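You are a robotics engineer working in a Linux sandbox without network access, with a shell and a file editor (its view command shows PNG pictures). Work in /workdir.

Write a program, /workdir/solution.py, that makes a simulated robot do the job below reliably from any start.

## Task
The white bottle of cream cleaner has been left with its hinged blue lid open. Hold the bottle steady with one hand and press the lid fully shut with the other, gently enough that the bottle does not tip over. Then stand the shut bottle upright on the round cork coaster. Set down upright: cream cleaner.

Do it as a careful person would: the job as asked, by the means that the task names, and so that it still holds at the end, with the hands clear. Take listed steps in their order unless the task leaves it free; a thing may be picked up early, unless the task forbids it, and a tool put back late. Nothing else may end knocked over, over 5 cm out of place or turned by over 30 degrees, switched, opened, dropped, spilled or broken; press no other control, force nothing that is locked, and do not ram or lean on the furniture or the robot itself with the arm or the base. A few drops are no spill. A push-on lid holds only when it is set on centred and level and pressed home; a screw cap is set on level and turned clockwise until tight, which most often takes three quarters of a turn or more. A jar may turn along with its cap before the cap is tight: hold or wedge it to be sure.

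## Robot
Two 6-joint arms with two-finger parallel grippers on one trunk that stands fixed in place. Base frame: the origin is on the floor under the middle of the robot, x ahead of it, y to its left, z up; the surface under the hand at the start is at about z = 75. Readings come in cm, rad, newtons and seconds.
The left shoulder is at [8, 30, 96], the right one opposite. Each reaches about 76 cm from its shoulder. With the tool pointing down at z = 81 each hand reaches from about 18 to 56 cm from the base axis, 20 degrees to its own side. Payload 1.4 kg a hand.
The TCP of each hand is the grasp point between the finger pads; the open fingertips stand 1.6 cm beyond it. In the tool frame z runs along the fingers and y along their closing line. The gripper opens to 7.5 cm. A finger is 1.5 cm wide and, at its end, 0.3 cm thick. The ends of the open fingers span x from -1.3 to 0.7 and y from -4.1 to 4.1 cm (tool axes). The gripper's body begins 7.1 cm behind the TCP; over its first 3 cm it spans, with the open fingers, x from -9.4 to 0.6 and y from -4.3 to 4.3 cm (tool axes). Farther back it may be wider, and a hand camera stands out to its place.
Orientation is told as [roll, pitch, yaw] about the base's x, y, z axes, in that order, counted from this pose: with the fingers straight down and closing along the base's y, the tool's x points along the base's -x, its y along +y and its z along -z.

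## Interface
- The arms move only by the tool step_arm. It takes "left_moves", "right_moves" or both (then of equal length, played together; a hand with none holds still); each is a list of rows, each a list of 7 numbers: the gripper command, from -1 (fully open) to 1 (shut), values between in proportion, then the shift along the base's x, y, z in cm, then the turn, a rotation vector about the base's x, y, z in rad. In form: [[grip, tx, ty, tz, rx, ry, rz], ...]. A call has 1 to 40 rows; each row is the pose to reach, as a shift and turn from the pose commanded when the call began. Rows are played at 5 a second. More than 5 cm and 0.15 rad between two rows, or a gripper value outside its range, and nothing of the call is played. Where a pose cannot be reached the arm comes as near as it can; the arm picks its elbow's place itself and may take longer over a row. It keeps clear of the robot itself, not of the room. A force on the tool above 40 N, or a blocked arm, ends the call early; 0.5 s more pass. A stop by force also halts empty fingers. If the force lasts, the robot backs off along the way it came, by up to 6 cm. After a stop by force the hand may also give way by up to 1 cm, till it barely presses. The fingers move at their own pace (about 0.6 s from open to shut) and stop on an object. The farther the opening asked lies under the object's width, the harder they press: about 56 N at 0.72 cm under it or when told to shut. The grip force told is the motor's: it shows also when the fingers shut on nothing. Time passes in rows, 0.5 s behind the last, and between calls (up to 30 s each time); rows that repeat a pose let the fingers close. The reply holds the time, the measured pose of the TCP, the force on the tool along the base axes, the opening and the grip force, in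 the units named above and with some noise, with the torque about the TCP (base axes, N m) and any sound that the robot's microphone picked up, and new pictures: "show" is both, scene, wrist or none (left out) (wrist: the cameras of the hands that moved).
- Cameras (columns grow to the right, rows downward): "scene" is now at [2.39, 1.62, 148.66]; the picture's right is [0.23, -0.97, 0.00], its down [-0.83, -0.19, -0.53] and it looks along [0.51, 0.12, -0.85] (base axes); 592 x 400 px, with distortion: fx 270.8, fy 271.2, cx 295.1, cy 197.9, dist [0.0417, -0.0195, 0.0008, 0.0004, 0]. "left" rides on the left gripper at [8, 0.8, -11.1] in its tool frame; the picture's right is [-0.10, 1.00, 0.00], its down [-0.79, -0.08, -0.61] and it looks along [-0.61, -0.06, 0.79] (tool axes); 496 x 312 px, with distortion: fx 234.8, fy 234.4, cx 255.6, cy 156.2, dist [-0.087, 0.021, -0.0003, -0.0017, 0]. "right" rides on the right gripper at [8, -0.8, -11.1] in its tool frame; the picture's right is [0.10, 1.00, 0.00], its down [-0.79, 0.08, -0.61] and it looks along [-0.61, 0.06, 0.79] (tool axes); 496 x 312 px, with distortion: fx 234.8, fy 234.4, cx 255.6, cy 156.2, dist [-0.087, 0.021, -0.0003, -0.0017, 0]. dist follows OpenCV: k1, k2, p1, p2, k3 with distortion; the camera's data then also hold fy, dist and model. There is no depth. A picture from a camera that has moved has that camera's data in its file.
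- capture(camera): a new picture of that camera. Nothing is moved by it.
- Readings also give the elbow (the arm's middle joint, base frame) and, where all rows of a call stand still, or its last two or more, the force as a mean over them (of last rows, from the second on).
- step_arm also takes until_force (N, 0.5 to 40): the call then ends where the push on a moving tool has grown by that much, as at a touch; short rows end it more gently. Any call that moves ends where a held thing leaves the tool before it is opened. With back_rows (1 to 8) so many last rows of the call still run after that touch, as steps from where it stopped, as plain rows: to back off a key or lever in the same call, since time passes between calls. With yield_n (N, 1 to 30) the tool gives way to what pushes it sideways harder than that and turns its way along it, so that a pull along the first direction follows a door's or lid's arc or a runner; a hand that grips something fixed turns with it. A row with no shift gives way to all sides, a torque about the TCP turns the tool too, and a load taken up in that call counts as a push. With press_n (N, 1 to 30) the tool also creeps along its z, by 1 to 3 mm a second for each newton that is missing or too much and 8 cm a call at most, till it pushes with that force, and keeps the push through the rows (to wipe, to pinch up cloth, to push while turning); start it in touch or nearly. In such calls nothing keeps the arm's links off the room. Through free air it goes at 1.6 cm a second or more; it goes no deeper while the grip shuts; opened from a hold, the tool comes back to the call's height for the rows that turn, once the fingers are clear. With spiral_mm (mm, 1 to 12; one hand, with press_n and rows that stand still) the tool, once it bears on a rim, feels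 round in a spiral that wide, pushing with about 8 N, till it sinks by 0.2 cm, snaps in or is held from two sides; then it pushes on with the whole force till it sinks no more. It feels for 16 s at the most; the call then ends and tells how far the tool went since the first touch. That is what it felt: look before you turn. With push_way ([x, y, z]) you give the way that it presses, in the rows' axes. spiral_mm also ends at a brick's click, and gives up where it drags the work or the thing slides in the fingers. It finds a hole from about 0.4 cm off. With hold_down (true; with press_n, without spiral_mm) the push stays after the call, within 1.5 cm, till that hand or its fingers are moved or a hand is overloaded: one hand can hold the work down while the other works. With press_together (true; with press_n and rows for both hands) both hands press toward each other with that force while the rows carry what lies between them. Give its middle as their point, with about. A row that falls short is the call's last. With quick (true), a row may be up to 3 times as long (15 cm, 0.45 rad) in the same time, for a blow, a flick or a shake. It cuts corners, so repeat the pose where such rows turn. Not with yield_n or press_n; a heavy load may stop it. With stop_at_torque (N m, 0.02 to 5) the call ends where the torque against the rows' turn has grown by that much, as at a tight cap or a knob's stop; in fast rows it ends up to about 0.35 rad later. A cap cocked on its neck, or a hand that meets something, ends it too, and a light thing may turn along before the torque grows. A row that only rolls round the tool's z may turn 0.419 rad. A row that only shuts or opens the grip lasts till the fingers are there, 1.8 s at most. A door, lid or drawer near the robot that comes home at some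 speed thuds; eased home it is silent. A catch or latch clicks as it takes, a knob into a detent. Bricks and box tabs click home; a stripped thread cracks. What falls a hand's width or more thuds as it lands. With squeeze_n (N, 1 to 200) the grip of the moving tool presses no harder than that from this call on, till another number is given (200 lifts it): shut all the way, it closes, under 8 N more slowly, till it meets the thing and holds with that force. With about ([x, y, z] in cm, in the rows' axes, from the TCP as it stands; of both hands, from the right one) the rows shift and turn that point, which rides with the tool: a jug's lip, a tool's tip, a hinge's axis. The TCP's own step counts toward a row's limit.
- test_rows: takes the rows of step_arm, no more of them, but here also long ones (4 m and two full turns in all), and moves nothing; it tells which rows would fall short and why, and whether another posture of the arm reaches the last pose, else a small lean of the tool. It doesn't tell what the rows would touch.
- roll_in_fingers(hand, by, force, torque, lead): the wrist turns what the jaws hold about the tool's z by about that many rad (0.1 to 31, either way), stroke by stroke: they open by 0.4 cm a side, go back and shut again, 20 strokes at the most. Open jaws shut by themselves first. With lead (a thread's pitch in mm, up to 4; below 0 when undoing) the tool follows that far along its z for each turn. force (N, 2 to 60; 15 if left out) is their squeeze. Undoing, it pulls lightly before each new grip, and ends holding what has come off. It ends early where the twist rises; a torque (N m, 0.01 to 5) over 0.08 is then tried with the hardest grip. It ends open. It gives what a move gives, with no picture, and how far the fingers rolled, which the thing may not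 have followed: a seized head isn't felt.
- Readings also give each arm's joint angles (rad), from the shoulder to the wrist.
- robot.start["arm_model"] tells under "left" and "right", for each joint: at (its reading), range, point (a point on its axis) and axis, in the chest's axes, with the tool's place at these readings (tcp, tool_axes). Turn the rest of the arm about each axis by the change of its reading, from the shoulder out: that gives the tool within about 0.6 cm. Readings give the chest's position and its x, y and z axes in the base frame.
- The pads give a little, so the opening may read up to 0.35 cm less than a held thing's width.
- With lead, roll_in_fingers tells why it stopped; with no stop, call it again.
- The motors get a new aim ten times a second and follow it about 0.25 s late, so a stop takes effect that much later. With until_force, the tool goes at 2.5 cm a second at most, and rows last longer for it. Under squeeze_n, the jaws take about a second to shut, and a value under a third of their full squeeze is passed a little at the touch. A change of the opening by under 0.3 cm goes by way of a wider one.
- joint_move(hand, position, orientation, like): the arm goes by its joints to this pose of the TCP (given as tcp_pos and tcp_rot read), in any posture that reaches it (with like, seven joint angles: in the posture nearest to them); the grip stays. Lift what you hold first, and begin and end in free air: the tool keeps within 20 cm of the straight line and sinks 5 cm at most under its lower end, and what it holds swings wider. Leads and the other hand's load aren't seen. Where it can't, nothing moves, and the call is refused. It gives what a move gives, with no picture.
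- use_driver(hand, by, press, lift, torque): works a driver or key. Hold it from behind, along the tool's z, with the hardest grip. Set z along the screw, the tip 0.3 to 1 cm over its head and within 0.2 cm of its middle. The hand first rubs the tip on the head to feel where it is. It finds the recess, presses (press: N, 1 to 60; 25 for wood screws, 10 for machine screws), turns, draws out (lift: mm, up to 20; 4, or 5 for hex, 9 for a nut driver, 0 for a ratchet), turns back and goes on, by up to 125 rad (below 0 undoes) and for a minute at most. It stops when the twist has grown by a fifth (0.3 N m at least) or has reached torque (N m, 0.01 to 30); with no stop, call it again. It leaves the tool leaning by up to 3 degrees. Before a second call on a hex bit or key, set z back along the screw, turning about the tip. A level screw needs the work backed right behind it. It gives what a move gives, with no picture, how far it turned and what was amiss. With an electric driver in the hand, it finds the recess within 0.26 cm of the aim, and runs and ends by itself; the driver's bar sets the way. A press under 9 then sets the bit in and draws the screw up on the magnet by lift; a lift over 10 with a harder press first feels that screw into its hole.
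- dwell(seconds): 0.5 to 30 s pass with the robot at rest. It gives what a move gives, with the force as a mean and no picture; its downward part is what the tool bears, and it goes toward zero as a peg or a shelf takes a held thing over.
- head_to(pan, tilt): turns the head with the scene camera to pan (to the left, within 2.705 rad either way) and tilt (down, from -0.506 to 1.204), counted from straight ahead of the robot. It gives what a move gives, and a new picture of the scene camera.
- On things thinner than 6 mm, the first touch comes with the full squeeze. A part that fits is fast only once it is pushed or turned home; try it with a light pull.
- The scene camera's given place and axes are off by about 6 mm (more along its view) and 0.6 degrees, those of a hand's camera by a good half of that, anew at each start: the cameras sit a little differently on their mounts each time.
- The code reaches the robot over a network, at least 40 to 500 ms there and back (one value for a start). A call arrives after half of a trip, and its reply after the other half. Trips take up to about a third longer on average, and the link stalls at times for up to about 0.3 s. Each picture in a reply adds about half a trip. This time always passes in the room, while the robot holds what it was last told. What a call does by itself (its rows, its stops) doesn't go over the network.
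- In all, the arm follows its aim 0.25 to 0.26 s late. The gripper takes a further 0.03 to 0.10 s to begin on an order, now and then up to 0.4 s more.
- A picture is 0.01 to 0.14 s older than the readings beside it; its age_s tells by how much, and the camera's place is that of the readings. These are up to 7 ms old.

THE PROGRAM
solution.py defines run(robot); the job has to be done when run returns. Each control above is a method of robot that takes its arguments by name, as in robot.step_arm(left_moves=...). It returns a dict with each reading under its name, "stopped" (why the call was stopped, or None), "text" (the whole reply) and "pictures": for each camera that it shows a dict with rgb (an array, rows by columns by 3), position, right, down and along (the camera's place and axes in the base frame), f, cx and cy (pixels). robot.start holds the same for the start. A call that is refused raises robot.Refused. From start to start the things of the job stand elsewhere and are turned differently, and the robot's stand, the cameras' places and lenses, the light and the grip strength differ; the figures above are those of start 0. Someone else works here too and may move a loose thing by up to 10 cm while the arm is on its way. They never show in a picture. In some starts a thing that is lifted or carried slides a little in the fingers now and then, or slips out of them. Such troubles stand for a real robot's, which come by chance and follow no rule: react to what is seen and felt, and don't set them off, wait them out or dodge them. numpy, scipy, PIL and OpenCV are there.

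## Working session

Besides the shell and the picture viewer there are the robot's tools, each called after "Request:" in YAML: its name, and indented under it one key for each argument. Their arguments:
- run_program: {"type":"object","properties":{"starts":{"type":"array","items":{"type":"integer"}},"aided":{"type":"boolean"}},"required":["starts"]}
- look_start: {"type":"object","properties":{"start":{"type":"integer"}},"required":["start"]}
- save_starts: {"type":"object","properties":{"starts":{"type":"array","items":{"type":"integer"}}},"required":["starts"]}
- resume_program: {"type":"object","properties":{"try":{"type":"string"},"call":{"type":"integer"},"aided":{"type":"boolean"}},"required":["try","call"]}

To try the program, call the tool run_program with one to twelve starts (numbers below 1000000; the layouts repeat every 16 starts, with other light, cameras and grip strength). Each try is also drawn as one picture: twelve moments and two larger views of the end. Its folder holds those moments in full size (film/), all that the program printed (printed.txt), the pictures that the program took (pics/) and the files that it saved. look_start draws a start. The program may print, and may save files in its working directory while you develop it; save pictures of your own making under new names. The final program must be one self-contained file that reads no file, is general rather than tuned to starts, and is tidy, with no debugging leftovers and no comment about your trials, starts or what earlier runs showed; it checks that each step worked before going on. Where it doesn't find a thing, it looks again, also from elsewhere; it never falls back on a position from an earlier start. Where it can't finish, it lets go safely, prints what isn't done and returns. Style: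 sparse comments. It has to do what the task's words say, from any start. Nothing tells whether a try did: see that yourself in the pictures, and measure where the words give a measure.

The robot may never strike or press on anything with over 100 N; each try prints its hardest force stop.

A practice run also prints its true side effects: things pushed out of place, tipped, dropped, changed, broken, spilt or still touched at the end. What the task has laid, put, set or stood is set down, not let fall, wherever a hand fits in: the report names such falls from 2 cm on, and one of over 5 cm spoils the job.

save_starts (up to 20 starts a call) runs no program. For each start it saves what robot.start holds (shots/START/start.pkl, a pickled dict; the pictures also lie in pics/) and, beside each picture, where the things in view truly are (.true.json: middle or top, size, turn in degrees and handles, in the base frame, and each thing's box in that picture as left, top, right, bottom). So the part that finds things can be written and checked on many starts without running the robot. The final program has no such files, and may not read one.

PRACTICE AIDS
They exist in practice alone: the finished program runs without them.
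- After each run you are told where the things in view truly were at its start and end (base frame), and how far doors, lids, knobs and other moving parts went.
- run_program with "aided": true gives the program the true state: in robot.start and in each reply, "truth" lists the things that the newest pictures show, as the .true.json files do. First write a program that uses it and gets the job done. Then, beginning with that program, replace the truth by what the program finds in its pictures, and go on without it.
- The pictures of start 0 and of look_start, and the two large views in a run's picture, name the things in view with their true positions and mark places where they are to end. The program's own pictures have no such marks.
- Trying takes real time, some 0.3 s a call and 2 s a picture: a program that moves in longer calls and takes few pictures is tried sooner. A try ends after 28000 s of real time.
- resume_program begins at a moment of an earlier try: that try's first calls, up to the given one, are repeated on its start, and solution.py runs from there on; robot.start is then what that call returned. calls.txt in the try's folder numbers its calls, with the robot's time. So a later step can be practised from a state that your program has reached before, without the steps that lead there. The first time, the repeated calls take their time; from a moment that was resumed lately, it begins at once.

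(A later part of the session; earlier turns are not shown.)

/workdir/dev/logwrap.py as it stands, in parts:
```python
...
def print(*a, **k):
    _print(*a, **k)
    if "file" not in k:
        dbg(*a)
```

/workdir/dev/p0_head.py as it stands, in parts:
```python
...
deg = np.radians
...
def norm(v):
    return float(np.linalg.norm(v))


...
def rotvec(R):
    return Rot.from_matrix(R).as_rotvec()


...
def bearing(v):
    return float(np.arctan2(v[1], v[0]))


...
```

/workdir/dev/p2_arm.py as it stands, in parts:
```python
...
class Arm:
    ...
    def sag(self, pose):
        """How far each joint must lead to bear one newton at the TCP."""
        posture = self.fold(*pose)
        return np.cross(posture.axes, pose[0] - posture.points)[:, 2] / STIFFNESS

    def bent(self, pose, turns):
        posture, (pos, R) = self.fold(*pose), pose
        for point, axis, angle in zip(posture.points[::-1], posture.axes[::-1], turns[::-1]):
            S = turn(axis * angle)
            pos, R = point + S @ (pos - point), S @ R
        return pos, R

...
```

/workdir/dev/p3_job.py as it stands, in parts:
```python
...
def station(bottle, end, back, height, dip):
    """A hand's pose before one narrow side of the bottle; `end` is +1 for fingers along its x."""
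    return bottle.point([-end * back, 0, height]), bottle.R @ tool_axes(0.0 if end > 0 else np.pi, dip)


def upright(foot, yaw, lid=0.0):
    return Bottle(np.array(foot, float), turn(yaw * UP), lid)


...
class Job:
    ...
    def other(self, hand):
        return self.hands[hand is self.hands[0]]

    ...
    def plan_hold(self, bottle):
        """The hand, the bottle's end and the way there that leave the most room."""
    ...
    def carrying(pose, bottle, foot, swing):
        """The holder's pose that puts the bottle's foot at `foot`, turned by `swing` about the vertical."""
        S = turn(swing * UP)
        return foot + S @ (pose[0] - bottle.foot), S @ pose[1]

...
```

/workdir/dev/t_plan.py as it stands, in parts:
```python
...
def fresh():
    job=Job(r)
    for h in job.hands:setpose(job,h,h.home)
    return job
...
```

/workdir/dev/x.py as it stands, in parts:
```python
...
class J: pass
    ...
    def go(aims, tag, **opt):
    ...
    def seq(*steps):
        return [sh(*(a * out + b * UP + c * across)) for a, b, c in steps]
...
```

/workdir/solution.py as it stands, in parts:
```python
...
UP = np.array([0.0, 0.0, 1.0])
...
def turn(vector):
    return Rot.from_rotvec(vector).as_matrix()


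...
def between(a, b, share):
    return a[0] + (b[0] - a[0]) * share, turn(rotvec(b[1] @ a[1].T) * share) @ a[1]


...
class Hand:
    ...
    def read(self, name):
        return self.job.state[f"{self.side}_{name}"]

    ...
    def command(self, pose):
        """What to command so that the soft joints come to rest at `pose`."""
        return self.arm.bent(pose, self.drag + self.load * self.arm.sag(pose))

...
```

```bash
cd /workdir && cat dev/p1_vision.py
```

```text
# ---------------------------------------------------------------- vision

class View:
    """A picture freed of distortion, with its camera."""

    def __init__(self, pic, on_hand):
        self.on_hand = on_hand
        self.eye = np.array(pic["position"], float)
        self.axes = np.array([pic["right"], pic["down"], pic["along"]], float)
        self.focal = np.array([pic["f"], pic.get("fy", pic["f"])])
        self.centre = np.array([pic["cx"], pic["cy"]])
        self.size = np.array(pic["rgb"].shape[1::-1])
        K = np.array([[self.focal[0], 0, pic["cx"]], [0, self.focal[1], pic["cy"]], [0, 0, 1]])
        dist = np.array(pic.get("dist", np.zeros(5)), float)
        maps = cv2.initUndistortRectifyMap(K, dist, None, K, tuple(self.size), cv2.CV_32FC1)
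        rgb = cv2.remap(pic["rgb"].astype(np.float32), *maps, cv2.INTER_CUBIC, borderMode=cv2.BORDER_REPLICATE)
        self.rgb = cv2.GaussianBlur(np.maximum(rgb, 0), (0, 0), 0.6 if on_hand else 0.4)
        r, g, b = np.log(self.rgb + 6).transpose(2, 0, 1)
        violet = np.clip((b - g) - 2.5 * np.abs(g - r) - 0.1, 0, 0.25) * 4
        self.tones = np.dstack([r - g, b - r, g])  # redness, blueness, brightness
        self.blue = np.clip((b - r + 0.35) / 0.8, 0, 1) * (1 - violet)

    def project(self, points):
        q = (points - self.eye) @ self.axes.T
        return q[..., :2] / np.maximum(q[..., 2:], 1e-3) * self.focal + self.centre

    def ray(self, pixel):
        return np.r_[(pixel - self.centre) / self.focal, 1] @ self.axes

    def at_height(self, pixel, z):
        ray = self.ray(pixel)
        return self.eye + ray * (z - self.eye[2]) / ray[2]

    def shows(self, pixels):
        # The gripper's body fills the last sixth of a hand camera's rows.
        end = self.size * [1, 0.83 if self.on_hand else 1] - 3
        return ((pixels > 2) & (pixels < end)).all(-1)


def sample(image, pixels):
    pixels = pixels.astype(np.float32)
    return cv2.remap(image, pixels[..., 0], pixels[..., 1], cv2.INTER_LINEAR, borderMode=cv2.BORDER_REPLICATE)


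@dataclass
class Bottle:
    foot: np.ndarray
    R: np.ndarray
    lid: float
    match: float = 0.0  # share of the blue outline that the picture bears out
    score: float = 0.0

    def point(self, local):
        return self.foot + np.asarray(local, float) @ self.R.T

    @property
    def yaw(self):
        return bearing(self.R[:, 0])

    @property
    def tilt(self):
        return float(np.arccos(np.clip(self.R[2, 2], -1, 1)))


def on_lid(local, lid):
    """Where points of the shut lid lie when it is open by `lid`."""
    return HINGE + (local - HINGE) @ turn([-lid, 0, 0]).T


def body_mesh():
    z = np.r_[np.arange(0.3, 14, 0.5), np.arange(14.2, 18.4, 0.4)]
    a, b, n = (np.interp(z, BODY[:, 0], BODY[:, k])[:, None] for k in (1, 2, 3))
    t = np.linspace(0, 2 * np.pi, 72, endpoint=False)
    r = (np.abs(np.cos(t)) ** n + np.abs(np.sin(t)) ** n) ** (-1 / n)
    points = np.stack([a * r * np.cos(t), b * r * np.sin(t), z[:, None] + 0 * r], -1)
    around = np.roll(points, -1, 1) - np.roll(points, 1, 1)
    return points, unit(np.cross(around, np.gradient(points, axis=0))), unit(around)


def label_edges():
    """Points on the labels' borders, with tangent, direction out of the blue and surface normal."""
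    _, a, b, n = BODY[1]
    edges = []
    for face, w, low, high, blue in LABELS:
        def surface(x, z):
            x, z = np.broadcast_arrays(x, z)
            return np.stack([x, face * b * (1 - np.abs(x / a) ** n) ** (1 / n), z], -1)
        across = np.arange(-w + 0.25, w, 0.5)
        upward = np.arange(low + 0.25, high, 0.5)
        for x, z, dx, dz in ((across, low, 0, -1), (across, high, 0, 1), (w, upward, 1, 0), (-w, upward, -1, 0)):
            p = surface(x, z)
            out = unit(surface(x + dx * 0.01, z + dz * 0.01) - p)
            along = unit(surface(x + dz * 0.01, z + dx * 0.01) - p)
            normal = unit(np.cross(along, out))
            edges.append(np.stack([p, along, blue * out, normal * np.sign(normal[:, 1:2]) * face]))
    return np.concatenate(edges, 1)


MESH, LABEL_EDGES = body_mesh(), label_edges()
RIM = level(np.linspace(0, 2 * np.pi, 32, endpoint=False))


def disc_outline(eye, low, high, on_neck):
    """Outline of the collar or the shut lid: points, tangents, outward directions."""
    middle = UP * (low + high) / 2
    front = RIM @ eye > CAP_RADIUS
    parts = []
    for z, side in ((low, -1), (high, 1)):
        face_shows = (eye[2] - z) * side > 0 and not (on_neck and side < 0)
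        rim = RIM[front != face_shows]
        parts.append((CAP_RADIUS * rim + z * UP, np.cross(UP, rim), rim if face_shows else 0 * rim + side * UP))
    if norm(eye[:2]) > 0.5 * norm(eye - middle):
        for side in (-1, 1):
            out = np.tile(level(bearing(eye) + side * np.arccos(CAP_RADIUS / norm(eye[:2]))), (3, 1))
            parts.append((CAP_RADIUS * out + np.linspace(low, high, 5)[1:-1, None] * UP, 0 * out + UP, out))
    return [np.concatenate(column) for column in zip(*parts)]


def covered(pixels, outline_pixels):
    hull = cv2.convexHull(outline_pixels.astype(np.float32))[:, 0]
    side = np.roll(hull, -1, 0) - hull
    inward = unit(np.column_stack([-side[:, 1], side[:, 0]]))
    return (((pixels[:, None] - hull) * inward).sum(-1) > -1.0).all(1)


def outline(view, bottle):
    """The bottle's visible edges: points, their pixels, outward normals in the picture, parts."""
    eye = bottle.R.T @ (view.eye - bottle.foot)
    points, normals, around = MESH
    facing = (normals * (eye - points)).sum(-1)
    row, col = np.nonzero(facing * np.roll(facing, -1, 1) < 0)
    nxt = (col + 1) % facing.shape[1]
    share = (facing[row, col] / (facing[row, col] - facing[row, nxt]))[:, None]
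    p, n = (m[row, col] * (1 - share) + m[row, nxt] * share for m in (points, normals))
    foot = (facing[0] > 0.2 * norm(eye)).nonzero()[0][::3]
    body = [np.r_[p, points[0, foot] * [1, 1, 0.5]], np.r_[np.cross(n, eye - p), around[0, foot]], np.r_[n, 0 * points[0, foot] - UP]]
    seen = (LABEL_EDGES[3] * unit(eye - LABEL_EDGES[0])).sum(-1) > 0.25
    swing = turn([-bottle.lid, 0, 0])
    p, along, out = disc_outline(on_lid(eye, -bottle.lid), *LID, False)
    parts = [body, LABEL_EDGES[:3, seen], disc_outline(eye, *COLLAR, True),
             [on_lid(p, bottle.lid), along @ swing.T, out @ swing.T]]
    part = np.concatenate([np.full(len(edges[0]), k) for k, edges in enumerate(parts)])
    p, along, out = (np.concatenate(column) for column in zip(*parts))
    plane = np.cross(along, p - eye)
    plane *= np.sign((plane * out).sum(-1, keepdims=True))
    p = bottle.point(p)
    pixels = view.project(p)
    keep = view.shows(pixels)
    for cover in (ON_COLLAR, ON_LID):
        keep &= (part == cover) | ~covered(pixels, pixels[part == cover])
    normal = unit((plane @ bottle.R.T @ view.axes.T)[:, :2])
    return p[keep], pixels[keep], normal[keep], part[keep]


def blue_step(inside, outside, part):
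    """How well a change of colour suits a blue edge; the labels' thin lines show paler."""
    return np.clip((inside - outside - 0.03) * np.where(part == ON_LABEL, 6.0, 2.2), 0, 1)


def find_edges(view, pixels, normal, part, reach):
    """How far along its normal each edge truly lies, and how clearly it shows."""
    steps = np.arange(-reach - 2, reach + 2.01, 0.5)
    lines = pixels[:, None] + normal[:, None] * steps[:, None]
    colour, blue = sample(view.rgb, lines), sample(view.blue, lines)
    slope = np.linalg.norm(colour[:, 5:-3] - colour[:, 3:-5], axis=2)
    inside, outside = np.maximum(blue[:, 1:-7], blue[:, 3:-5]), blue[:, 7:-1]
    kind = np.where(part[:, None] == ON_BODY, 0.5 * (outside < 0.5), blue_step(inside, outside, part[:, None]))
    strength = np.sqrt(slope) * kind * np.exp(-0.5 * (steps[4:-4] / reach) ** 2)
    rows, last = np.arange(len(part)), slope.shape[1] - 2
    best = np.clip(strength.argmax(1), 1, last)
    for _ in range(2):
        here = slope[rows, best]
        best = np.clip(best + (slope[rows, best + 1] > here) - (slope[rows, best - 1] > here), 1, last)
    a, b, c = (slope[rows, best + k] for k in (-1, 0, 1))
    offset = steps[4:-4][best] + 0.5 * np.clip(0.5 * (a - c) / np.minimum(a - 2 * b + c, -1e-6), -1, 1)
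    return offset, np.clip(strength.max(1) / 3, 0, 1)


@dataclass
class Doubt:
    """How far the bottle may differ from what is expected."""
    tilt: float = deg(3.5)
    yaw: float = deg(4)
    height: float = 0.5
    lid: float = deg(30)


def refine(view, bottle, expected, doubt, reaches):
    """Fit the bottle's pose and lid angle to the picture's edges."""
    spread = np.array([doubt.tilt, doubt.tilt, doubt.yaw, doubt.height, doubt.lid])
    eye_height = (view.eye - expected.foot) @ expected.R[:, 2]
    damping = np.diag(np.array([0.5, 0.5, 0.5, 5, 5, 5, 5]) ** 2)
    for reach in reaches:
        p, pixels, normal, part = outline(view, bottle)
        if (part != ON_BODY).sum() < 12:
            return replace(bottle, match=0.0, score=-np.inf)
        offset, weight = find_edges(view, pixels, normal, part, reach)
        depth = (p - view.eye) @ view.axes[2]
        slant = ((pixels - view.centre) * normal).sum(1, keepdims=True)
        pull = np.c_[normal * view.focal, -slant] @ view.axes / depth[:, None]
        pivot, up = bottle.point(15 * UP), bottle.R[:, 2]
        swing = np.cross(-bottle.R[:, 0], p - bottle.point(HINGE)) * (part == ON_LID)[:, None]
        J = np.c_[pull, np.cross(p - pivot, pull), (swing * pull).sum(1)]
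        prior = np.zeros((5, 7))
        prior[:3, 3:6], prior[3, :6], prior[4, 6] = np.eye(3), np.r_[-up, np.cross(up, view.eye - pivot)], 1
        prior /= spread[:, None]
        miss = np.r_[rotvec(expected.R @ bottle.R.T), eye_height - (view.eye - bottle.foot) @ up,
                     expected.lid - bottle.lid] / spread
        step, scale = np.zeros(7), max(0.6, reach / 4)
        for slack in (2, 1, 1, 1):
            w = 0.6 * weight ** 2 / (1 + ((offset - J @ step) / (scale * slack)) ** 2)
            step = np.linalg.solve((J.T * w) @ J + prior.T @ prior + damping, J.T @ (w * offset) + prior.T @ miss)
        R = turn(step[3:6]) @ bottle.R
        bottle = Bottle(pivot + step[:3] - 15 * R[:, 2], R, float(np.clip(bottle.lid + step[6], -0.1, 2.7)))
    support = weight * np.exp(-0.5 * (offset - J @ step) ** 2)
    return replace(bottle, match=float(support[part != ON_BODY].mean()),
                   score=float((support - 0.3).sum() - 0.25 * miss @ miss))


def slide(view, bottle, reach, stride):
    """Shift the bottle across the view to where its blue edges fit best."""
    _, pixels, normal, part = outline(view, bottle)
    blue = part != ON_BODY
    if blue.sum() < 12:
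        return replace(bottle, score=-np.inf)
    grid = np.arange(-reach, reach + 0.01, stride)
    shifts = np.stack(np.meshgrid(grid, grid), -1).reshape(-1, 2)
    at, out = pixels[blue] + shifts[:, None], normal[blue] * stride
    contrast = blue_step(sample(view.blue, at - 0.9 * out), sample(view.blue, at + 1.4 * out), part[blue])
    scores = (contrast - 0.3) @ np.where(part[blue] == ON_LABEL, 0.6, 1.0)
    depth = (bottle.point(19 * UP) - view.eye) @ view.axes[2]
    shift = shifts[scores.argmax()] / view.focal * depth @ view.axes[:2]
    return replace(bottle, foot=bottle.foot + shift, score=float(scores.max()))


def best_of(bottles, count):
    return sorted(bottles, key=lambda b: -b.score)[:count]


def find_bottle(view):
    """Search a picture of the scene camera for the bottle standing on the table."""
    mask = ((view.tones[..., 1] > 0.35) & (view.blue > 0.6)).astype(np.uint8)
    _, _, stats, centres = cv2.connectedComponentsWithStats(cv2.dilate(mask, np.ones((3, 3), np.uint8)))
    found = []
    for area, centre in zip(stats[1:, 4], centres[1:]):
        cap = view.at_height(centre, TABLE + LID[1])
        scale = view.focal[0] / norm(cap - view.eye)
        if view.ray(centre)[2] > -0.2 or not (10 < cap[0] and norm(cap[:2]) < 90 and 6 < area / scale ** 2 < 60):
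            continue
        foot = np.r_[cap[:2], TABLE]
        guesses = [slide(view, Bottle(foot, turn(yaw * UP), lid), 9, 1.0)
                   for yaw in deg(np.arange(0, 360, 20)) for lid in deg([0, 45, 85, 130])]
        for guess in best_of(guesses, 8):
            cap = view.at_height(view.project(guess.point(19 * UP)), TABLE + 19)
            guess = replace(guess, foot=cap - 19 * UP)
            found.append(refine(view, guess, guess, Doubt(deg(0.5), deg(30), 0.1), (3, 3, 2, 2, 2, 2)))
    found = [b for b in found if b.match > 0.35]
    return best_of(found, 1)[0] if found else None


def track_bottle(view, expected, reach, doubt):
    """Find the bottle up to `reach` pixels from where it is expected."""
    pivot = expected.point(19 * UP)
    sight = unit(pivot - view.eye)
    stride, reaches = (2.0, (6, 5, 4, 3, 3, 2, 2)) if view.on_hand else (1.0, (3, 3, 2, 2, 2, 2))
    guesses = []
    for roll, yaw, farther in itertools.product((-1, 0, 1), repeat=3):
        R = turn(roll * doubt.tilt * sight) @ expected.R @ turn(yaw * 1.5 * doubt.yaw * UP)
        foot = pivot + farther * 1.5 * sight - 19 * R[:, 2]
        guesses.append(slide(view, Bottle(foot, R, expected.lid), reach, stride))
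    best = best_of([refine(view, b, expected, doubt, reaches) for b in best_of(guesses, 4) + [expected]], 1)[0]
    return best if best.match > 0.33 else None


def cork_rim(inside, outside):
    """Whether the tones on the two sides of an edge are those of cork on the table."""
    step = inside - outside
    return ((step[..., 0] > 0.12) & (step[..., 0] < 0.4) & (step[..., 1] < -0.2) & (np.abs(step[..., 2]) < 0.4)
            & (outside[..., 0] < 0.2) & (outside[..., 1] < -0.15))


def find_coaster(view, near=None, within=4.0):
    """Top middle of the coaster, anywhere in reach or close to `near`; None if it isn't seen."""
    cell, border = 0.4, COASTER_RADIUS + 1
    low, high = ((10, -65), (92, 65)) if near is None else (near[:2] - within - border, near[:2] + within + border)
    x, y = np.meshgrid(np.arange(low[0], high[0], cell), np.arange(low[1], high[1], cell))
    grid = np.dstack([x, y, 0 * x + TABLE + COASTER_HEIGHT])
    pixels = view.project(grid)
    tones = sample(view.tones, pixels) * view.shows(pixels)[..., None]
    spokes = level(np.linspace(0, 2 * np.pi, 48, endpoint=False))
    votes = np.zeros_like(x)
    # Under the bottle, no more than a narrow ring of cork shows.
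    radii = COASTER_RADIUS + np.array([0.7, -0.7, -1.8] if near is None else [0.7, -0.55])
    for spoke in spokes:
        outside, *insides = (np.roll(tones, -np.round(spoke[1::-1] * r / cell).astype(int), (0, 1)) for r in radii)
        votes += np.all([cork_rim(inside, outside) for inside in insides], 0) / len(spokes)
    edge = int(border / cell)
    votes = cv2.GaussianBlur(votes, (0, 0), 0.7)[edge:-edge, edge:-edge]
    if votes.max() < 0.2:
        return None
    centre = grid[edge:-edge, edge:-edge].reshape(-1, 3)[votes.argmax()]
    radii = COASTER_RADIUS + np.linspace(-0.8, 0.8, 17)
    for _ in range(6):
        profile = sample(view.tones, view.project(centre + spokes[:, None] * radii[:, None]))
        inside, outside = profile[:, :4].mean(1), profile[:, -4:].mean(1)
        good = cork_rim(inside, outside)
        cork = np.clip((profile[good, :, 0] - outside[good, :1]) / (inside - outside)[good, :1], 0, 1)
        offset, A = (cork.mean(1) - 0.5) * 1.7, spokes[good, :2]
        w = 1 / (1 + (offset / 0.3) ** 2)
        centre = centre + np.r_[np.linalg.solve((A.T * w) @ A + 0.1 * np.eye(2), A.T @ (w * offset)), 0]
    return centre if (np.abs(offset) < 0.3).sum() > (0.42 if near is None else 0.32) * len(spokes) else None
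```

```bash
cd /workdir && ls runs && cat dev/t_blk.py && cat dev/x.py && for r in 008 009 010 011 012 013 014 015; do for d in runs/${r}*; do echo "== $d"; cat $d/printed.txt | cut -c1-200 | head -24; done; done
```

```text
002_start0
004_start0
005_start0
006_start0
007_start1
007_start12
007_start2
007_start3
007_start6
007_start7
008_start6
009_start6
010_start6
011_start6
012_start3
013_start6
014_start6
015_start6
import sys,pickle; sys.path.insert(0,'.')
from solution import *
np.set_printoptions(precision=3,suppress=True,linewidth=190)
for d in sys.argv[1:]:
  L=pickle.load(open(d+'/log.pkl','rb'));st=L[0][2]
  for side in ('left','right'):
    a=Arm(st,side);Q=lambda p:a.fold(*p).angles
    meas=lambda r:(np.array(r[side+'_tcp_pos']),Rot.from_euler('xyz',r[side+'_tcp_rot']).as_matrix()@DOWN_POSE)
    aim=(np.array([40.,30*(1 if side=='left' else -1),89.]),DOWN_POSE); last=meas(st)
    for i,(n,kw,r) in enumerate(L):
        if n=='step_arm' and side+'_moves' in kw:
            rows=np.array(kw[side+'_moves']);P=[aim]+[(aim[0]+x[1:4],turn(x[4:])@aim[1]) for x in rows];aim=P[-1]
            e=aim[0]-meas(r)[0]
            if norm(e)>3: print(d[-7:],side[0],'%3d'%i,len(rows),'err %.2f rot %.3f'%(norm(e),norm(rotvec(aim[1]@meas(r)[1].T))),wrap(Q(aim)-Q(meas(r))),'F',r[side+'_ft_force'],'dt',round(r['time_s']-L[i-1][2]['time_s'],1) if 'time_s' in L[i-1][2] else '', 'STOP' if r['stopped'] else '', [l for l in r['text'].split('\n') if 'row' in l and 'allow' not in l][:2])
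            if r['stopped']: aim=meas(r)
def dbg(*a): pass
class J: pass
def run(robot):
    np.set_printoptions(precision=3, suppress=True, linewidth=200)
    job = J(); job.robot, job.state = robot, robot.start
    st = robot.start
    if "arm_model" not in st:
        st = dict(st, arm_model=MODEL); robot.start = st
    h = Hand(job, SIDE); h.grip = 1.0
    h.load = 6.2; h.aim = h.command(h.pose)
    home = h.pose[0] + np.array([-1, -3, 0.5]), h.pose[1]
    def go(aims, tag, **opt):
        rows = [[1.0, *map(float, np.r_[p - h.aim[0], rotvec(R @ h.aim[1].T)])] for p, R in aims]
        t = job.state["time_s"]
        job.state = r = robot.step_arm(**{SIDE + "_moves": rows}, **opt)
        h.aim = aims[-1]
        extra = [l for l in r["text"].split("\n")[-2:] if not l.startswith(("head", "chest", "stop"))]
        print(tag, "dt %.1f" % (r["time_s"] - t - 0.2 * len(rows)), (h.pose[0] - home[0]).round(1), "lead %.2f %.3f" % (norm(h.aim[0] - h.pose[0]), norm(rotvec(h.aim[1] @ h.pose[1].T))),
              h.arm.turns(h.pose, h.aim)[1:5], "Fz", r[SIDE + "_ft_force"][2], "STOP" if r["stopped"] else "", extra or "")
        if r["stopped"]:
            h.aim = h.pose[0] + 1.2 * UP, h.pose[1]
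        return r["stopped"]
    def sh(*v): return h.aim[0] + np.array(v, float), h.aim[1]
    def lin(goal, n): return [between(h.aim, goal, (k + 1) / n) for k in range(n)]
    def relift():
        for _ in range(4):
            if not go(lin(h.command(home), 4), "  relift"):
                h.aim = h.command(h.pose)
                if abs(h.pose[0][2] - home[0][2]) < 0.8: return True
    home = h.pose
    h.load = 6.09; h.drag = np.array([1, 1, -1, 1, 1, 1]) * FRICTION; h.aim = h.command(h.pose)
    out = level(bearing(home[0] - h.arm.base))
    across = np.cross(UP, out)
    def seq(*steps):
        return [sh(*(a * out + b * UP + c * across)) for a, b, c in steps]
    for k in range(4):
        if go(seq((0.7, 0, 0), (1.5, -0.5, 0), (1.5, -0.5, 0), (1.5, 0, 0), (1.5, 1.0, 0)), "rising end %d" % k): return
    for s in (1, -1):
        if go(seq((0, 0, s), (0, 0, 2 * s), (0, 0, 3 * s)), "sideways end"): return
    if go(seq((0, 0.5, 0), (0, 1, 0), (0, 1.5, 0), (0, 2, 0)), "slow rise"): return
    if go(seq((-1, 0, 0), (-2, 0, 0)), "back"): return
    if go(seq((1, 0, 0), (2, 0, 0)), "forward"): return
    for s in (1, -1):
        if go(seq((0, 0, 0.5 * s), (0, 0, 1 * s), (0, 0, 1.5 * s)), "slow sideways end"): return
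    if go(seq((0, 1, 0), (0, 2, 0), (0, 2, 0), (0, 1, 0), (0, 0, 0)), "falling end"): return
    if go(seq((0, 0, 0), (0, 0, 0), (0, 0, 0)), "hold"): return
    if go(seq((0, 0, 1), (0, 0, 0), (0, 0, 0), (0, 0, 0), (0, 0, 0)), "out and back, hold"): return
    if go(seq(*[(0, 0, 1)] * 5), "sideways, hold"): return
== runs/008_start6
hold2 59.5 [47.8, 8.09, 91.02] [-0.017, -1.342, 1.213] [-5.1, -2.5, -5.7] None
hold10 62.2 [47.8, 8.11, 91.03] [-0.017, -1.344, 1.215] [-4.0, -3.9, -5.8] None
step+hold 64.9 [47.99, 8.84, 90.19] [0.046, -1.316, 1.15] [0.7, -0.3, -0.8] stopped in row 8 (right hand): the arm was blocked; the commanded pose is now the measured one
== runs/009_start6
up, hold, relax 61.4 [46.98, 7.2, 89.86] [0.221, -1.214, 0.965] [0.0, 0.5, -3.4] more lead [0.78 0.83 3.68] stopped in row 9 (right hand): the arm was blocked; the commanded pose is now the measured o
== runs/010_start6
(0, 0, -0.05) dt 0.6 [47.83, 8.07, 91.01] lead 5.87 0.184 [-0.034 -0.034 -0.117] Fz -5.6 
(0, 0, 0.05) dt 0.7 [47.85, 8.08, 91.04] lead 5.88 0.183 [-0.035 -0.034 -0.114] Fz -5.4 
(-0.3, -1, 0) dt 0.6 [47.67, 7.59, 90.54] lead 6.25 0.197 [-0.057 -0.011 -0.125] Fz -8.2 
(-0.3, -1, 0) dt 0.6 [47.54, 6.62, 90.55] lead 6.22 0.198 [-0.063 -0.004 -0.127] Fz -10.1 
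(-0.3, -1, 0) dt 0.6 [47.09, 5.57, 90.32] lead 6.47 0.207 [-0.064 -0.011 -0.126] Fz -10.5 
(0, 0, 1) dt 0.7 [46.99, 5.51, 90.91] lead 6.89 0.211 [-0.068 -0.021 -0.117] Fz -10.2 
(0, 0, 1) dt 1.1 [46.14, 4.87, 89.59] lead 9.39 0.294 [-0.078 -0.043 -0.166] Fz -2.8 STOP
up 2.0 dt 0.6 [46.16, 4.9, 89.71] lead 1.70 0.057 [-0.01  -0.008 -0.039] Fz -4.8 
up 4.0 dt 0.6 [46.3, 4.91, 89.75] lead 3.44 0.107 [-0.027 -0.016 -0.066] Fz -4.8 
up 5.0 dt 0.6 [46.6, 5.08, 90.27] lead 3.76 0.117 [-0.032 -0.014 -0.071] Fz -5.2 
up 5.5 dt 1.1 [46.37, 4.9, 89.47] lead 5.06 0.159 [-0.042 -0.019 -0.097] Fz -1.9 STOP
down 2.0 dt 0.6 [46.32, 4.9, 89.4] lead 1.75 0.056 [0.013 0.008 0.037] Fz 0.6 
down 4.0 dt 0.6 [46.29, 4.87, 89.29] lead 3.45 0.113 [0.024 0.015 0.076] Fz 1.8 
down 5.0 dt 0.6 [46.25, 4.89, 89.24] lead 4.30 0.145 [0.028 0.018 0.099] Fz 2.6 
down 5.5 dt 0.7 [46.23, 4.88, 89.23] lead 4.73 0.158 [0.032 0.021 0.104] Fz 2.3 
down 6.0 dt 0.6 [46.17, 4.93, 89.17] lead 5.13 0.173 [0.034 0.021 0.117] Fz 4.4 
down 6.5 dt 0.6 [46.12, 4.92, 89.15] lead 5.54 0.190 [0.038 0.019 0.134] Fz 4.4 
down 7.0 dt 0.6 [46.17, 4.79, 89.11] lead 5.93 0.203 [0.041 0.021 0.139] Fz 5.8 
down 7.5 dt 0.6 [46.12, 4.84, 89.09] lead 6.36 0.217 [0.044 0.024 0.147] Fz 5.0 
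down 8.0 dt 0.6 [46.07, 4.8, 89.06] lead 6.75 0.229 [0.05  0.025 0.15 ] Fz 4.7 
down 8.5 dt 0.6 [46.07, 4.78, 89.03] lead 7.17 0.241 [0.053 0.029 0.156] Fz 6.2 
down 9.0 dt 0.7 [46.04, 4.81, 89.01] lead 7.60 0.256 [0.056 0.03  0.166] Fz 6.6 
down 10.0 dt 0.6 [45.96, 4.78, 88.92] lead 8.37 0.283 [0.062 0.033 0.182] Fz 7.2 
down 11.0 dt 0.6 [45.93, 4.69, 88.83] lead 9.14 0.304 [0.069 0.04  0.189] Fz 8.5 
== runs/011_start6
  relift dt 0.6 [ 0.1  0.3 -1.3] lead 7.01 0.218 Fz -9.7  
  relift dt 0.6 [ 0.1  0.1 -0. ] lead 5.77 0.188 Fz -9.2  
step+hold {'yield_n': 30} dt 1.1 [-0.4 -0.1 -1.9] lead 8.54 0.282 Fz -2.2 STOP 
  relift dt 0.6 [0.9 0.7 0.8] lead 4.78 0.116 Fz -3.6  
  relift dt 0.6 [ 0.   0.3 -0.5] lead 6.22 0.185 Fz -10.3  
step+hold {'until_force': 40} dt 1.1 [-0.3  0.2 -2.1] lead 8.13 0.264 Fz -1.2 STOP 
  relift dt 1.2 [-0.2  0.1 -2.2] lead 7.99 0.233 Fz -2.5 STOP 
  relift dt 1.1 [-0.  -0.2 -2.4] lead 8.13 0.221 Fz -2.2 STOP 
  relift dt 1.2 [-0.  -0.1 -2.5] lead 8.20 0.222 Fz -2.2 STOP 
  relift dt 1.1 [ 0.  -0.1 -2.5] lead 8.27 0.218 Fz -1.7 STOP 
== runs/012_start3
step+hold (0, 0, 0.5) dt 0.8 [0.  0.  0.8] lead 7.01 0.203 Fz -9.7  
step+hold (0, 0, 0.5) dt 0.7 [0. 0. 1.] lead 7.25 0.207 Fz -10.4  
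step+hold (0, 0, 0.5) dt 0.8 [ 0.1 -0.   1.6] lead 7.12 0.205 Fz -9.6  
step+hold (0, 0, -1.5) dt 0.7 [ 0.3 -0.2  2. ] lead 5.26 0.181 Fz -5.9  
step+hold (0.7, -0.7, 0) dt 0.8 [ 0.8 -0.6  2. ] lead 5.35 0.176 Fz -6.3  
step+hold (0.7, -0.7, 0) dt 0.7 [ 1.5 -1.4  1.9] lead 5.44 0.171 Fz -5.3  
step+hold (0.7, -0.7, 0) dt 0.8 [ 2.2 -2.1  1.8] lead 5.50 0.173 Fz -5.4  
step+hold (0, 0, 1) dt 0.7 [ 2.2 -2.1  1.9] lead 6.37 0.188 Fz -7.2  
step+hold (0, 0, 1) dt 0.8 [ 2.3 -2.1  2. ] lead 7.21 0.203 Fz -8.5  
step+hold (0, 0, 1) dt 0.8 [ 2.3 -2.1  2.5] lead 7.69 0.211 Fz -9.9  
step+hold (1, -1, 0) dt 0.7 [ 3.6 -3.2  5.4] lead 4.88 0.163 Fz -5.8  
step+hold (1, -1, 0) dt 0.8 [ 4.4 -4.1  4.2] lead 6.11 0.185 Fz -7.5  
step+hold (1, -1, 0) dt 0.7 [ 5.5 -5.1  4.5] lead 5.78 0.174 Fz -6.8  
step+hold (0, 0, 1) dt 0.7 [ 5.6 -5.3  5. ] lead 6.14 0.181 Fz -7.2  
step+hold (0, 0, 1) dt 0.8 [ 5.6 -5.3  5.3] lead 6.82 0.193 Fz -6.7  
step+hold (0, 0, 1) dt 0.7 [ 5.7 -5.4  5.8] lead 7.30 0.200 Fz -8.4  
== runs/013_start6
to start dt 0.6 [-12.7 -12.    2.8] lead 4.51 0.181 [-0.049 -0.013 -0.107  0.037] Fz -9.7  
fwd 0 dt 0.6 [-12.  -11.4   3.1] lead 4.51 0.174 [-0.023 -0.033 -0.107  0.028] Fz -6.0  
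fwd 1 dt 0.6 [-10.7 -10.4   3.2] lead 4.53 0.171 [-0.029 -0.028 -0.104  0.026] Fz -6.2  
fwd 2 dt 0.6 [-9.6 -9.4  3.2] lead 4.66 0.171 [-0.031 -0.029 -0.104  0.024] Fz -5.5  
fwd 3 dt 0.6 [-8.6 -8.3  3.2] lead 4.83 0.172 [-0.029 -0.033 -0.102  0.028] Fz -6.4  
fwd 4 dt 0.7 [-7.6 -7.3  3.1] lead 5.04 0.172 [-0.032 -0.036 -0.098  0.026] Fz -6.7  
fwd 5 dt 0.6 [-6.5 -6.4  3.1] lead 5.24 0.174 [-0.032 -0.04  -0.096  0.029] Fz -6.9  
fwd 6 dt 0.6 [-5.3 -5.3  3.1] lead 5.32 0.177 [-0.036 -0.032 -0.105  0.026] Fz -6.3  
fwd 7 dt 0.6 [-4.  -4.3  3.2] lead 5.35 0.176 [-0.038 -0.03  -0.104  0.028] Fz -5.9  
fwd 8 dt 0.6 [-2.9 -3.4  3.2] lead 5.54 0.177 [-0.039 -0.032 -0.102  0.024] Fz -6.3  
fwd 9 dt 0.6 [-1.9 -2.4  3.3] lead 5.64 0.178 [-0.036 -0.036 -0.103  0.025] Fz -6.8  
fwd 10 dt 0.6 [-0.7 -1.4  3.3] lead 5.76 0.180 [-0.035 -0.037 -0.103  0.026] Fz -6.6  
fwd 11 dt 0.7 [ 0.3 -0.4  3.3] lead 5.94 0.182 [-0.034 -0.042 -0.103  0.023] Fz -6.7  
fwd 12 dt 0.6 [1.5 0.7 3.2] lead 6.11 0.182 [-0.041 -0.037 -0.101  0.024] Fz -6.7  
fwd 13 dt 0.6 [2.6 1.7 3.3] lead 6.18 0.186 [-0.038 -0.037 -0.107  0.027] Fz -6.4  
fwd 14 dt 1.1 [ 2.6  1.8 -0.5] lead 10.37 0.314 [-0.064 -0.057 -0.19   0.038] Fz -3.5 STOP 
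== runs/014_start6
to start dt 0.6 [-10.1  -9.2   3.3] lead 3.93 0.119 [-0.049 -0.031 -0.033  0.04 ] Fz -9.6  
fwd 0 dt 0.6 [-8.8 -8.2  4.9] lead 2.55 0.084 [-0.016 -0.025 -0.038  0.036] Fz -7.0  
fwd 1 dt 0.6 [-7.5 -7.4  4.6] lead 3.06 0.094 [-0.028 -0.024 -0.039  0.037] Fz -8.1  
fwd 2 dt 0.6 [-6.4 -6.3  4.6] lead 3.12 0.092 [-0.029 -0.026 -0.034  0.036] Fz -7.2  
fwd 3 dt 0.7 [-5.3 -5.2  4.7] lead 3.15 0.089 [-0.027 -0.03  -0.03   0.034] Fz -8.3  
fwd 4 dt 0.6 [-4.3 -4.2  4.6] lead 3.36 0.094 [-0.025 -0.037 -0.027  0.039] Fz -8.8  
fwd 5 dt 0.6 [-3.1 -3.2  4.8] lead 3.38 0.092 [-0.024 -0.04  -0.024  0.039] Fz -8.9  
fwd 6 dt 0.6 [-1.8 -2.2  4.8] lead 3.44 0.094 [-0.032 -0.028 -0.03   0.037] Fz -8.6  
fwd 7 dt 0.6 [-0.6 -1.1  4.8] lead 3.59 0.097 [-0.039 -0.019 -0.037  0.035] Fz -8.4  
fwd 8 dt 0.7 [ 0.5 -0.2  4.9] lead 3.64 0.096 [-0.035 -0.027 -0.031  0.036] Fz -9.1  
fwd 9 dt 0.5 [1.5 0.8 4.8] lead 3.86 0.102 [-0.033 -0.033 -0.034  0.035] Fz -10.2  
fwd 10 dt 0.7 [2.8 2.  5.4] lead 3.45 0.091 [-0.027 -0.034 -0.026  0.035] Fz -10.1  
fwd 11 dt -0.4 [2.9 2.  4. ] lead 5.35 0.123 [ 0.057 -0.236  0.056  0.035] Fz -16.5  
fwd 12 dt -0.3 [ 2.3  1.  -0.7] lead 10.80 0.229 [ 0.018 -0.284  0.034  0.061] Fz -6.0 STOP 
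== runs/015_start6
rising end 0 dt 1.1 [ 1.1  1.  -0.9] lead 7.70 0.213 [-0.067 -0.035 -0.112  0.021] Fz -0.9 STOP 
```

```bash
cd /workdir && cat dev/t_plan.py dev/lib.py dev/tr.py; ls shots | head -50; cat shots/0/pics/000_scene.true.json | head -c 1500
```

```text
import sys,pickle,json,time; sys.path.insert(0,'.')
import solution as S
from solution import *
S.dbg=lambda *a:None
class R: pass
r=R();r.start=pickle.load(open('shots/0/start.pkl','rb'))
def setpose(job,hand,pose):
    job.state=dict(job.state);job.state[hand.side+'_tcp_pos']=pose[0];job.state[hand.side+'_tcp_rot']=Rot.from_matrix(pose[1]@DOWN_POSE).as_euler('xyz')
def fresh():
    job=Job(r)
    for h in job.hands:setpose(job,h,h.home)
    return job
if __name__=='__main__':
  L=pickle.load(open('runs/004_start0/log.pkl','rb'));job=Job(r)
  for k in(3,9,21):
    job.state=L[k][2]
    for h in job.hands:
        a=h.arm;q=a.at+a.sense*wrap(a.fold(*h.pose)[0]-a.rest);print((q-np.delete(h.read('joint angles'),2)).round(3),end=' ')
    print()
  for i in range(16):
    th={t['name']:t for t in json.load(open(f'shots/{i}/pics/000_scene.true.json'))['things'] if 'centre' in t}
    job=fresh();c=th['cream cleaner'];b=upright(np.r_[c['centre'][:2],75.5],deg(c['yaw']),deg(80));job.coaster=np.array(th['coaster']['centre']);t=time.time()
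    try: h,end,way=job.plan_hold(b)
    except Failed as e: print(i,e);continue
    t=time.time()-t
    poses=[station(b,end,*s) for s in way];room,R=job.plan_press(job.other(h),b,h.arm.balls(poses[-1]));cr,sw=job.plan_carry(h,poses[-1],b,end,job.coaster);hd=np.degrees(bearing(poses[-1][1][:,2]))
    print(i,h.side,'head %.0f way %d room %.1f | press room %.1f head %.0f dip %.0f hinge %.1f | carry room %.1f final %.0f | t %.1f'%(hd,APPROACHES.index(way),h.arm.room(spaced(poses,5)),room,np.degrees(bearing(R[:,2])),np.degrees(np.arcsin(-R[2,2])),b.R[:,1]@level(bearing(R[:,2])),cr,hd+np.degrees(sw),t))
import sys,glob,json,pickle,time
from PIL import Image,ImageDraw
exec(open('/workdir/dev/p0_head.py').read()+open('/workdir/dev/p1_vision.py').read())
def overlay(view,b,scale=3,half=(70,100),gain=1.4,text='',centre=None):
    im=cv2.resize(np.clip(view.rgb*gain,0,255).astype('u1'),None,fx=scale,fy=scale,interpolation=cv2.INTER_CUBIC)
    c=view.size/2
    if b is not None:
        p,u,n,k=outline(view,b)
        for q,kk in zip(u,k): cv2.circle(im,tuple(int(round((x+.5)*scale-.5)) for x in q),1,((255,0,0),(0,255,0),(255,255,0),(255,0,255))[kk],-1)
        c=view.project(b.point([0,0,17 if view.on_hand else 12]))
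        if view.on_hand: c[1]=np.clip(c[1],half[1],view.size[1]-half[1])
    if centre is not None: c=np.array(centre)
    im=Image.fromarray(im).crop(tuple((np.r_[c-half,c+half]*scale).astype(int)))
    if view.on_hand: im=im.rotate(180)
    ImageDraw.Draw(im).text((2,2),text,fill=(255,255,0))
    return im
def tile(ims,cols,out='/workdir/pics/s.png'):
    w=max(i.width for i in ims);h=max(i.height for i in ims)
    W=Image.new('RGB',(cols*w,-(-len(ims)//cols)*h))
    for j,i in enumerate(ims):W.paste(i,(j%cols*w,j//cols*h))
    W.save(out)
def show(b):
    return None if b is None else "foot %s yaw %.1f up %s lid %.1f m %.2f s %.0f" % (b.foot.round(2), np.degrees(b.yaw), np.degrees(b.R[:2, 2]).round(1), np.degrees(b.lid), b.match, b.score)
import sys,pickle,glob,numpy as np
d=sys.argv[1];L=pickle.load(open(d+'/log.pkl','rb'));a,b=(int(sys.argv[2]),int(sys.argv[3])) if len(sys.argv)>3 else (0,9999)
last=None
for i,(n,kw,r) in enumerate(L):
    if not isinstance(r,dict) or not a<=i<=b or not r.get('truth') or not r.get('pictures'): continue
    t={t['name']:t for t in r['truth'] if 'centre' in t};c=t.get('cream cleaner',{})
    s=(c.get('centre'),c.get('yaw'),'tilt',c.get('tilt'),c.get('foot_top_z'),'lid',t.get('cream cleaner flip lid',{}).get('now'),t.get('cream cleaner flip lid',{}).get('centre'),'coaster',t.get('coaster',{}).get('centre'))
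    if s!=last: print(i,list(r['pictures']),*s)
    last=s
0
1
10
11
12
13
14
15
16
17
18
19
2
20
21
22
23
24
25
26
27
28
29
3
30
31
4
44
5
6
60
7
76
8
9
92
{"time_s": 0.0, "things": [{"name": "cream cleaner", "centre": [46.9, 0.9, 85.3], "size": [8.0, 4.6, 20.5], "yaw": 167.0, "tilt": 0, "foot_top_z": [75.0, 95.5], "box": [323, 162, 348, 220]}, {"name": "cream cleaner flip lid", "centre": [46.4, -1.1, 97.7], "handles": [[46.6, -0.4, 99.8]], "moves": "turns", "axis": [0.97, -0.22, 0.0], "pivot": [46.5, -1.0, 95.7], "now": 80.0, "shut_open": [0.0, 150.0], "box": [345, 156, 354, 174]}, {"name": "coaster", "top": [42.9, 16.1, 75.6], "size": [8.0, 8.0], "yaw": 68.0}, {"name": "coaster", "centre": [42.9, 16.1, 75.3], "size": [10.0, 10.0, 0.6], "yaw": 68.0, "tilt": 0, "foot_top_z": [75.0, 75.6], "box": [265, 196, 298, 225]}, {"name": "mug", "centre": [56.5, -30.0, 79.7], "size": [11.6, 7.8, 9.5], "yaw": -125.0, "tilt": 0, "foot_top_z": [75.0, 84.5], "handles": [[53.4, -34.4, 80.5]], "box": [417, 171, 459, 209]}, {"name": "sundries drawer", "centre": [44.7, -35.2, 63.8], "handles": [[25.5, -35.2, 65.7]], "moves": "slides", "axis": [-1.0, 0.0, 0.0], "now": 0.0, "shut_open": [0.0, 31.0], "box": [422, 310, 467, 323]}, {"name": "cutlery drawer", "centre": [44.7, 23.5, 63.8], "handles": [[25.5, 23.5, 65.7]], "moves": "slides", "axis": [-1.0, 0.0, 0.0], "now": 0.0, "shut_open": [0.0, 31.0], "box": [227, 263, 264, 273]}, {"name": "tea bag", "centre": [57.5, -46.5, 76.1], "corners": [[60.2, -48.5, 76.1], [58.3, -43.2, 76.1], [54.8, -44.5, 76.1], [56.7, -49.8, 76.1]], "top_z": 76.5}, {"name": "saucer", "centre": [57.5, -46.5, 76.0], "size": [15.
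```

```bash
cd /workdir && cat > dev/t_plan2.py <<'EOF'
import sys; sys.path.insert(0,'dev')
from t_plan import *
def lead(h,p,load=6.5):
    c=h.arm.bent(p,load*h.arm.sag(p)); return c,norm(c[0]-p[0]),norm(rotvec(c[1]@p[1].T))
for i in range(16):
    th={t['name']:t for t in json.load(open(f'shots/{i}/pics/000_scene.true.json'))['things'] if 'centre' in t}
    job=fresh();c=th['cream cleaner'];b=upright(np.r_[c['centre'][:2],75.5],deg(c['yaw']),0);co=job.coaster=np.array(th['coaster']['centre'])
    b.lid=deg(80);h0,e0,_=job.plan_hold(b)
    print(i,'bottle',c['centre'][:2],'yaw',c['yaw'],'coaster',co[:2],'holder',h0.side,e0)
    for h in job.hands:
      for end in (1,-1):
        out=[]
        for dip,ht in ((50,14.8),(40,14),(30,12.5),(15,12)):
            p=station(b,end,0,ht,deg(dip));cm,l0,r0=lead(h,p)
            pre=station(b,end,8,ht+7,deg(dip))
            room=min(h.arm.room([p,cm,pre],job.other(h).balls),9)
            if room<0.5: continue
            best=None
            for sw in deg(np.arange(-100,101,10)):
                q=job.carrying(p,b,np.r_[co[:2],77.5],sw);cq,l1,r1=lead(h,q)
                rm=h.arm.room([q,cq],job.other(h).balls)
                if rm>1.5 and (best is None or l1+abs(sw)*.5<best[0]): best=(l1+abs(sw)*.5,l1,r1,np.degrees(sw),rm)
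            if best: out.append('%d: room %.1f/%.1f lead %.1f>%.1f sw %.0f'%(dip,room,best[4],l0,best[1],best[3]))
        if out: print('    ',h.side[0],'hd %.0f'%np.degrees(bearing(p[1][:,2])),' | '.join(out[:1]+out[-1:] if len(out)>1 else out))
EOF
python dev/t_plan2.py
```

```text
0 bottle [46.9, 0.9] yaw 167.0 coaster [42.9 16.1] holder left -1
     l hd -13 50: room 9.0/3.9 lead 4.6>2.1 sw 80 | 15: room 5.3/3.9 lead 5.9>3.0 sw 50
     r hd -13 50: room 9.0/1.5 lead 3.9>4.8 sw 30 | 15: room 5.3/4.3 lead 4.3>5.0 sw 10
1 bottle [42.1, -5.8] yaw -180.0 coaster [38.5  5.4] holder left -1
     l hd 0 50: room 9.0/3.7 lead 4.0>2.2 sw 50 | 15: room 4.5/4.2 lead 4.5>3.1 sw 20
     r hd 0 50: room 9.0/3.9 lead 3.8>2.8 sw -30 | 15: room 4.5/5.1 lead 4.4>3.7 sw -10
2 bottle [49.3, -1.3] yaw -13.0 coaster [44.9 25.8] holder left 1
     l hd -13 50: room 9.0/4.3 lead 4.8>2.1 sw -80 | 15: room 5.3/4.1 lead 6.3>2.9 sw -50
     r hd -13 30: room 9.0/2.7 lead 4.7>7.7 sw 50 | 15: room 5.3/2.7 lead 4.6>7.8 sw 40
3 bottle [47.5, -11.1] yaw -77.0 coaster [47.7  4.5] holder left 1
     l hd -77 50: room 3.7/3.8 lead 4.9>2.9 sw -30 | 15: room 5.3/2.6 lead 6.3>3.6 sw -30
4 bottle [44.4, -1.0] yaw 93.0 coaster [48.2 16.8] holder left -1
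     l hd -87 50: room 9.0/5.3 lead 3.8>2.5 sw -10 | 15: room 5.3/2.5 lead 4.2>3.4 sw 0
     r hd 93 40: room 9.0/3.4 lead 3.7>6.2 sw -20 | 15: room 4.7/4.7 lead 3.7>5.4 sw 10
5 bottle [57.5, -10.3] yaw 104.0 coaster [46.9 11.6] holder left -1
     l hd -76 30: room 3.0/2.7 lead 6.5>2.9 sw -30 | 15: room 5.3/3.6 lead 6.8>3.4 sw -10
6 bottle [46.6, -1.5] yaw 72.0 coaster [51.4 12.5] holder right 1
     r hd 72 40: room 9.0/1.5 lead 4.7>5.6 sw 10 | 15: room 5.3/3.8 lead 4.9>5.1 sw 30
7 bottle [41.8, -3.4] yaw 19.0 coaster [48.9 10.5] holder right 1
     l hd 19 50: room 4.4/1.7 lead 3.3>2.6 sw 40 | 15: room 3.9/3.4 lead 3.7>3.6 sw 20
     r hd 19 50: room 9.0/1.6 lead 4.3>4.8 sw -10 | 15: room 5.3/4.1 lead 5.6>4.7 sw -40
8 bottle [52.2, -6.6] yaw 81.0 coaster [52.9 13.6] holder right 1
     l hd -99 15: room 4.3/2.6 lead 4.7>3.8 sw 10
     r hd 81 40: room 9.0/3.0 lead 4.1>6.5 sw -20 | 15: room 5.3/1.8 lead 4.1>5.4 sw 20
9 bottle [50.6, -6.5] yaw 12.0 coaster [42.   8.3] holder right 1
     l hd 12 50: room 0.7/4.8 lead 4.3>2.3 sw 40 | 15: room 5.3/5.7 lead 5.0>3.2 sw 10
     r hd 12 50: room 9.0/2.4 lead 4.7>3.4 sw -30 | 15: room 5.3/3.6 lead 6.3>4.0 sw -30
10 bottle [47.9, -7.8] yaw 83.0 coaster [48.6 13.2] holder left -1
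     l hd -97 50: room 0.7/1.7 lead 4.1>2.5 sw -10 | 15: room 5.3/2.8 lead 4.6>3.3 sw 0
     r hd 83 50: room 8.2/1.6 lead 3.4>5.4 sw -20 | 15: room 4.7/6.2 lead 3.6>5.0 sw 20
11 bottle [50.9, -3.2] yaw -29.0 coaster [45.2 16.1] holder left 1
     l hd -29 50: room 9.0/2.4 lead 5.2>2.2 sw -80 | 15: room 5.3/3.7 lead 7.2>3.1 sw -50
     r hd -29 50: room 3.4/1.8 lead 3.6>5.3 sw 60 | 15: room 4.5/2.2 lead 4.0>5.0 sw 20
12 bottle [55.2, -6.3] yaw 25.0 coaster [69.3  3. ] holder right 1
     l hd 25 15: room 0.9/3.3 lead 5.0>7.2 sw -10
     r hd 25 15: room 5.3/2.5 lead 7.2>8.3 sw 30
13 bottle [48.1, -5.8] yaw 136.0 coaster [47.7 13.2] holder left -1
     l hd -44 50: room 9.0/3.9 lead 5.2>2.5 sw -60 | 15: room 5.3/3.5 lead 7.2>3.4 sw -40
14 bottle [52.5, -5.8] yaw -11.0 coaster [51.5 20.2] holder left 1
     l hd -11 50: room 4.2/3.3 lead 5.1>2.6 sw 80 | 15: room 5.3/3.9 lead 6.7>3.5 sw 60
     r hd -11 30: room 9.0/1.6 lead 5.1>7.2 sw 30 | 15: room 5.3/4.6 lead 5.1>7.0 sw 20
15 bottle [41.2, -10.8] yaw -174.0 coaster [44.2 19.8] holder right -1
     l hd 6 50: room 3.7/2.7 lead 3.9>2.0 sw 70 | 15: room 3.8/3.2 lead 4.3>3.0 sw 40
     r hd 6 40: room 9.0/3.5 lead 4.5>6.2 sw 20 | 15: room 3.8/3.6 lead 4.9>5.9 sw 0
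```

```bash
cd /workdir && cat dev/mkx.py && python - <<'EOF'
s=open('dev/x.py').read()
i=s.index('    for k in range(4):\n        if go(seq((0.7')
s=s[:i]+'''    near = home[0] - 22 * out + 3 * UP, home[1]
    h.drag = np.zeros(6)
    mids = [h.command(between(home, near, t)) for t in np.linspace(0, 1, 16)[1:]]
    if go(mids, "to near"): return
    for k in range(6):
        if go(seq(*[(0, 0.5, 0)] * 5), "up+hold %d" % k): return
    for k in range(8):
        p, R = h.aim
        if go([(p, turn(-0.012 * across) @ R)] * 5, "pitch+hold %d" % k): return
    for k in range(12):
        if go(seq(*[(1.8, 0.0, 0)] * 5), "fwd+hold %d" % k): return
        if go(seq(*[(0, 0.4, 0)] * 5), "  up+hold %d" % k): return
'''
open('dev/x.py','w').write(s)
EOF
python dev/mkx.py runs/007_start6 right; tail -5 solution.py
```

```text
import pickle,sys
L=pickle.load(open(f'/workdir/runs/{sys.argv[1]}/log.pkl','rb'))
s=''.join(open(f'/workdir/dev/{f}.py').read() for f in ('p0_head','p1_vision','p2_arm','x'))+"\nMODEL=%r\nSIDE=%r\n"%(L[0][2]['arm_model'],sys.argv[2])
open('/workdir/solution.py','w').write(s)
_print = print
def print(*a, **k):
    _print(*a, **k)
    if "file" not in k:
        dbg(*a)Traceback (most recent call last):
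  File "/workdir/dev/mkx.py", line 2, in <module>
    L=pickle.load(open(f'/workdir/runs/{sys.argv[1]}/log.pkl','rb'))
                  ~~~~^^^^^^^^^^^^^^^^^^^^^^^^^^^^^^^^^^^^^^^^^^^^^
FileNotFoundError: [Errno 2] No such file or directory: '/workdir/runs/runs/007_start6/log.pkl'
```

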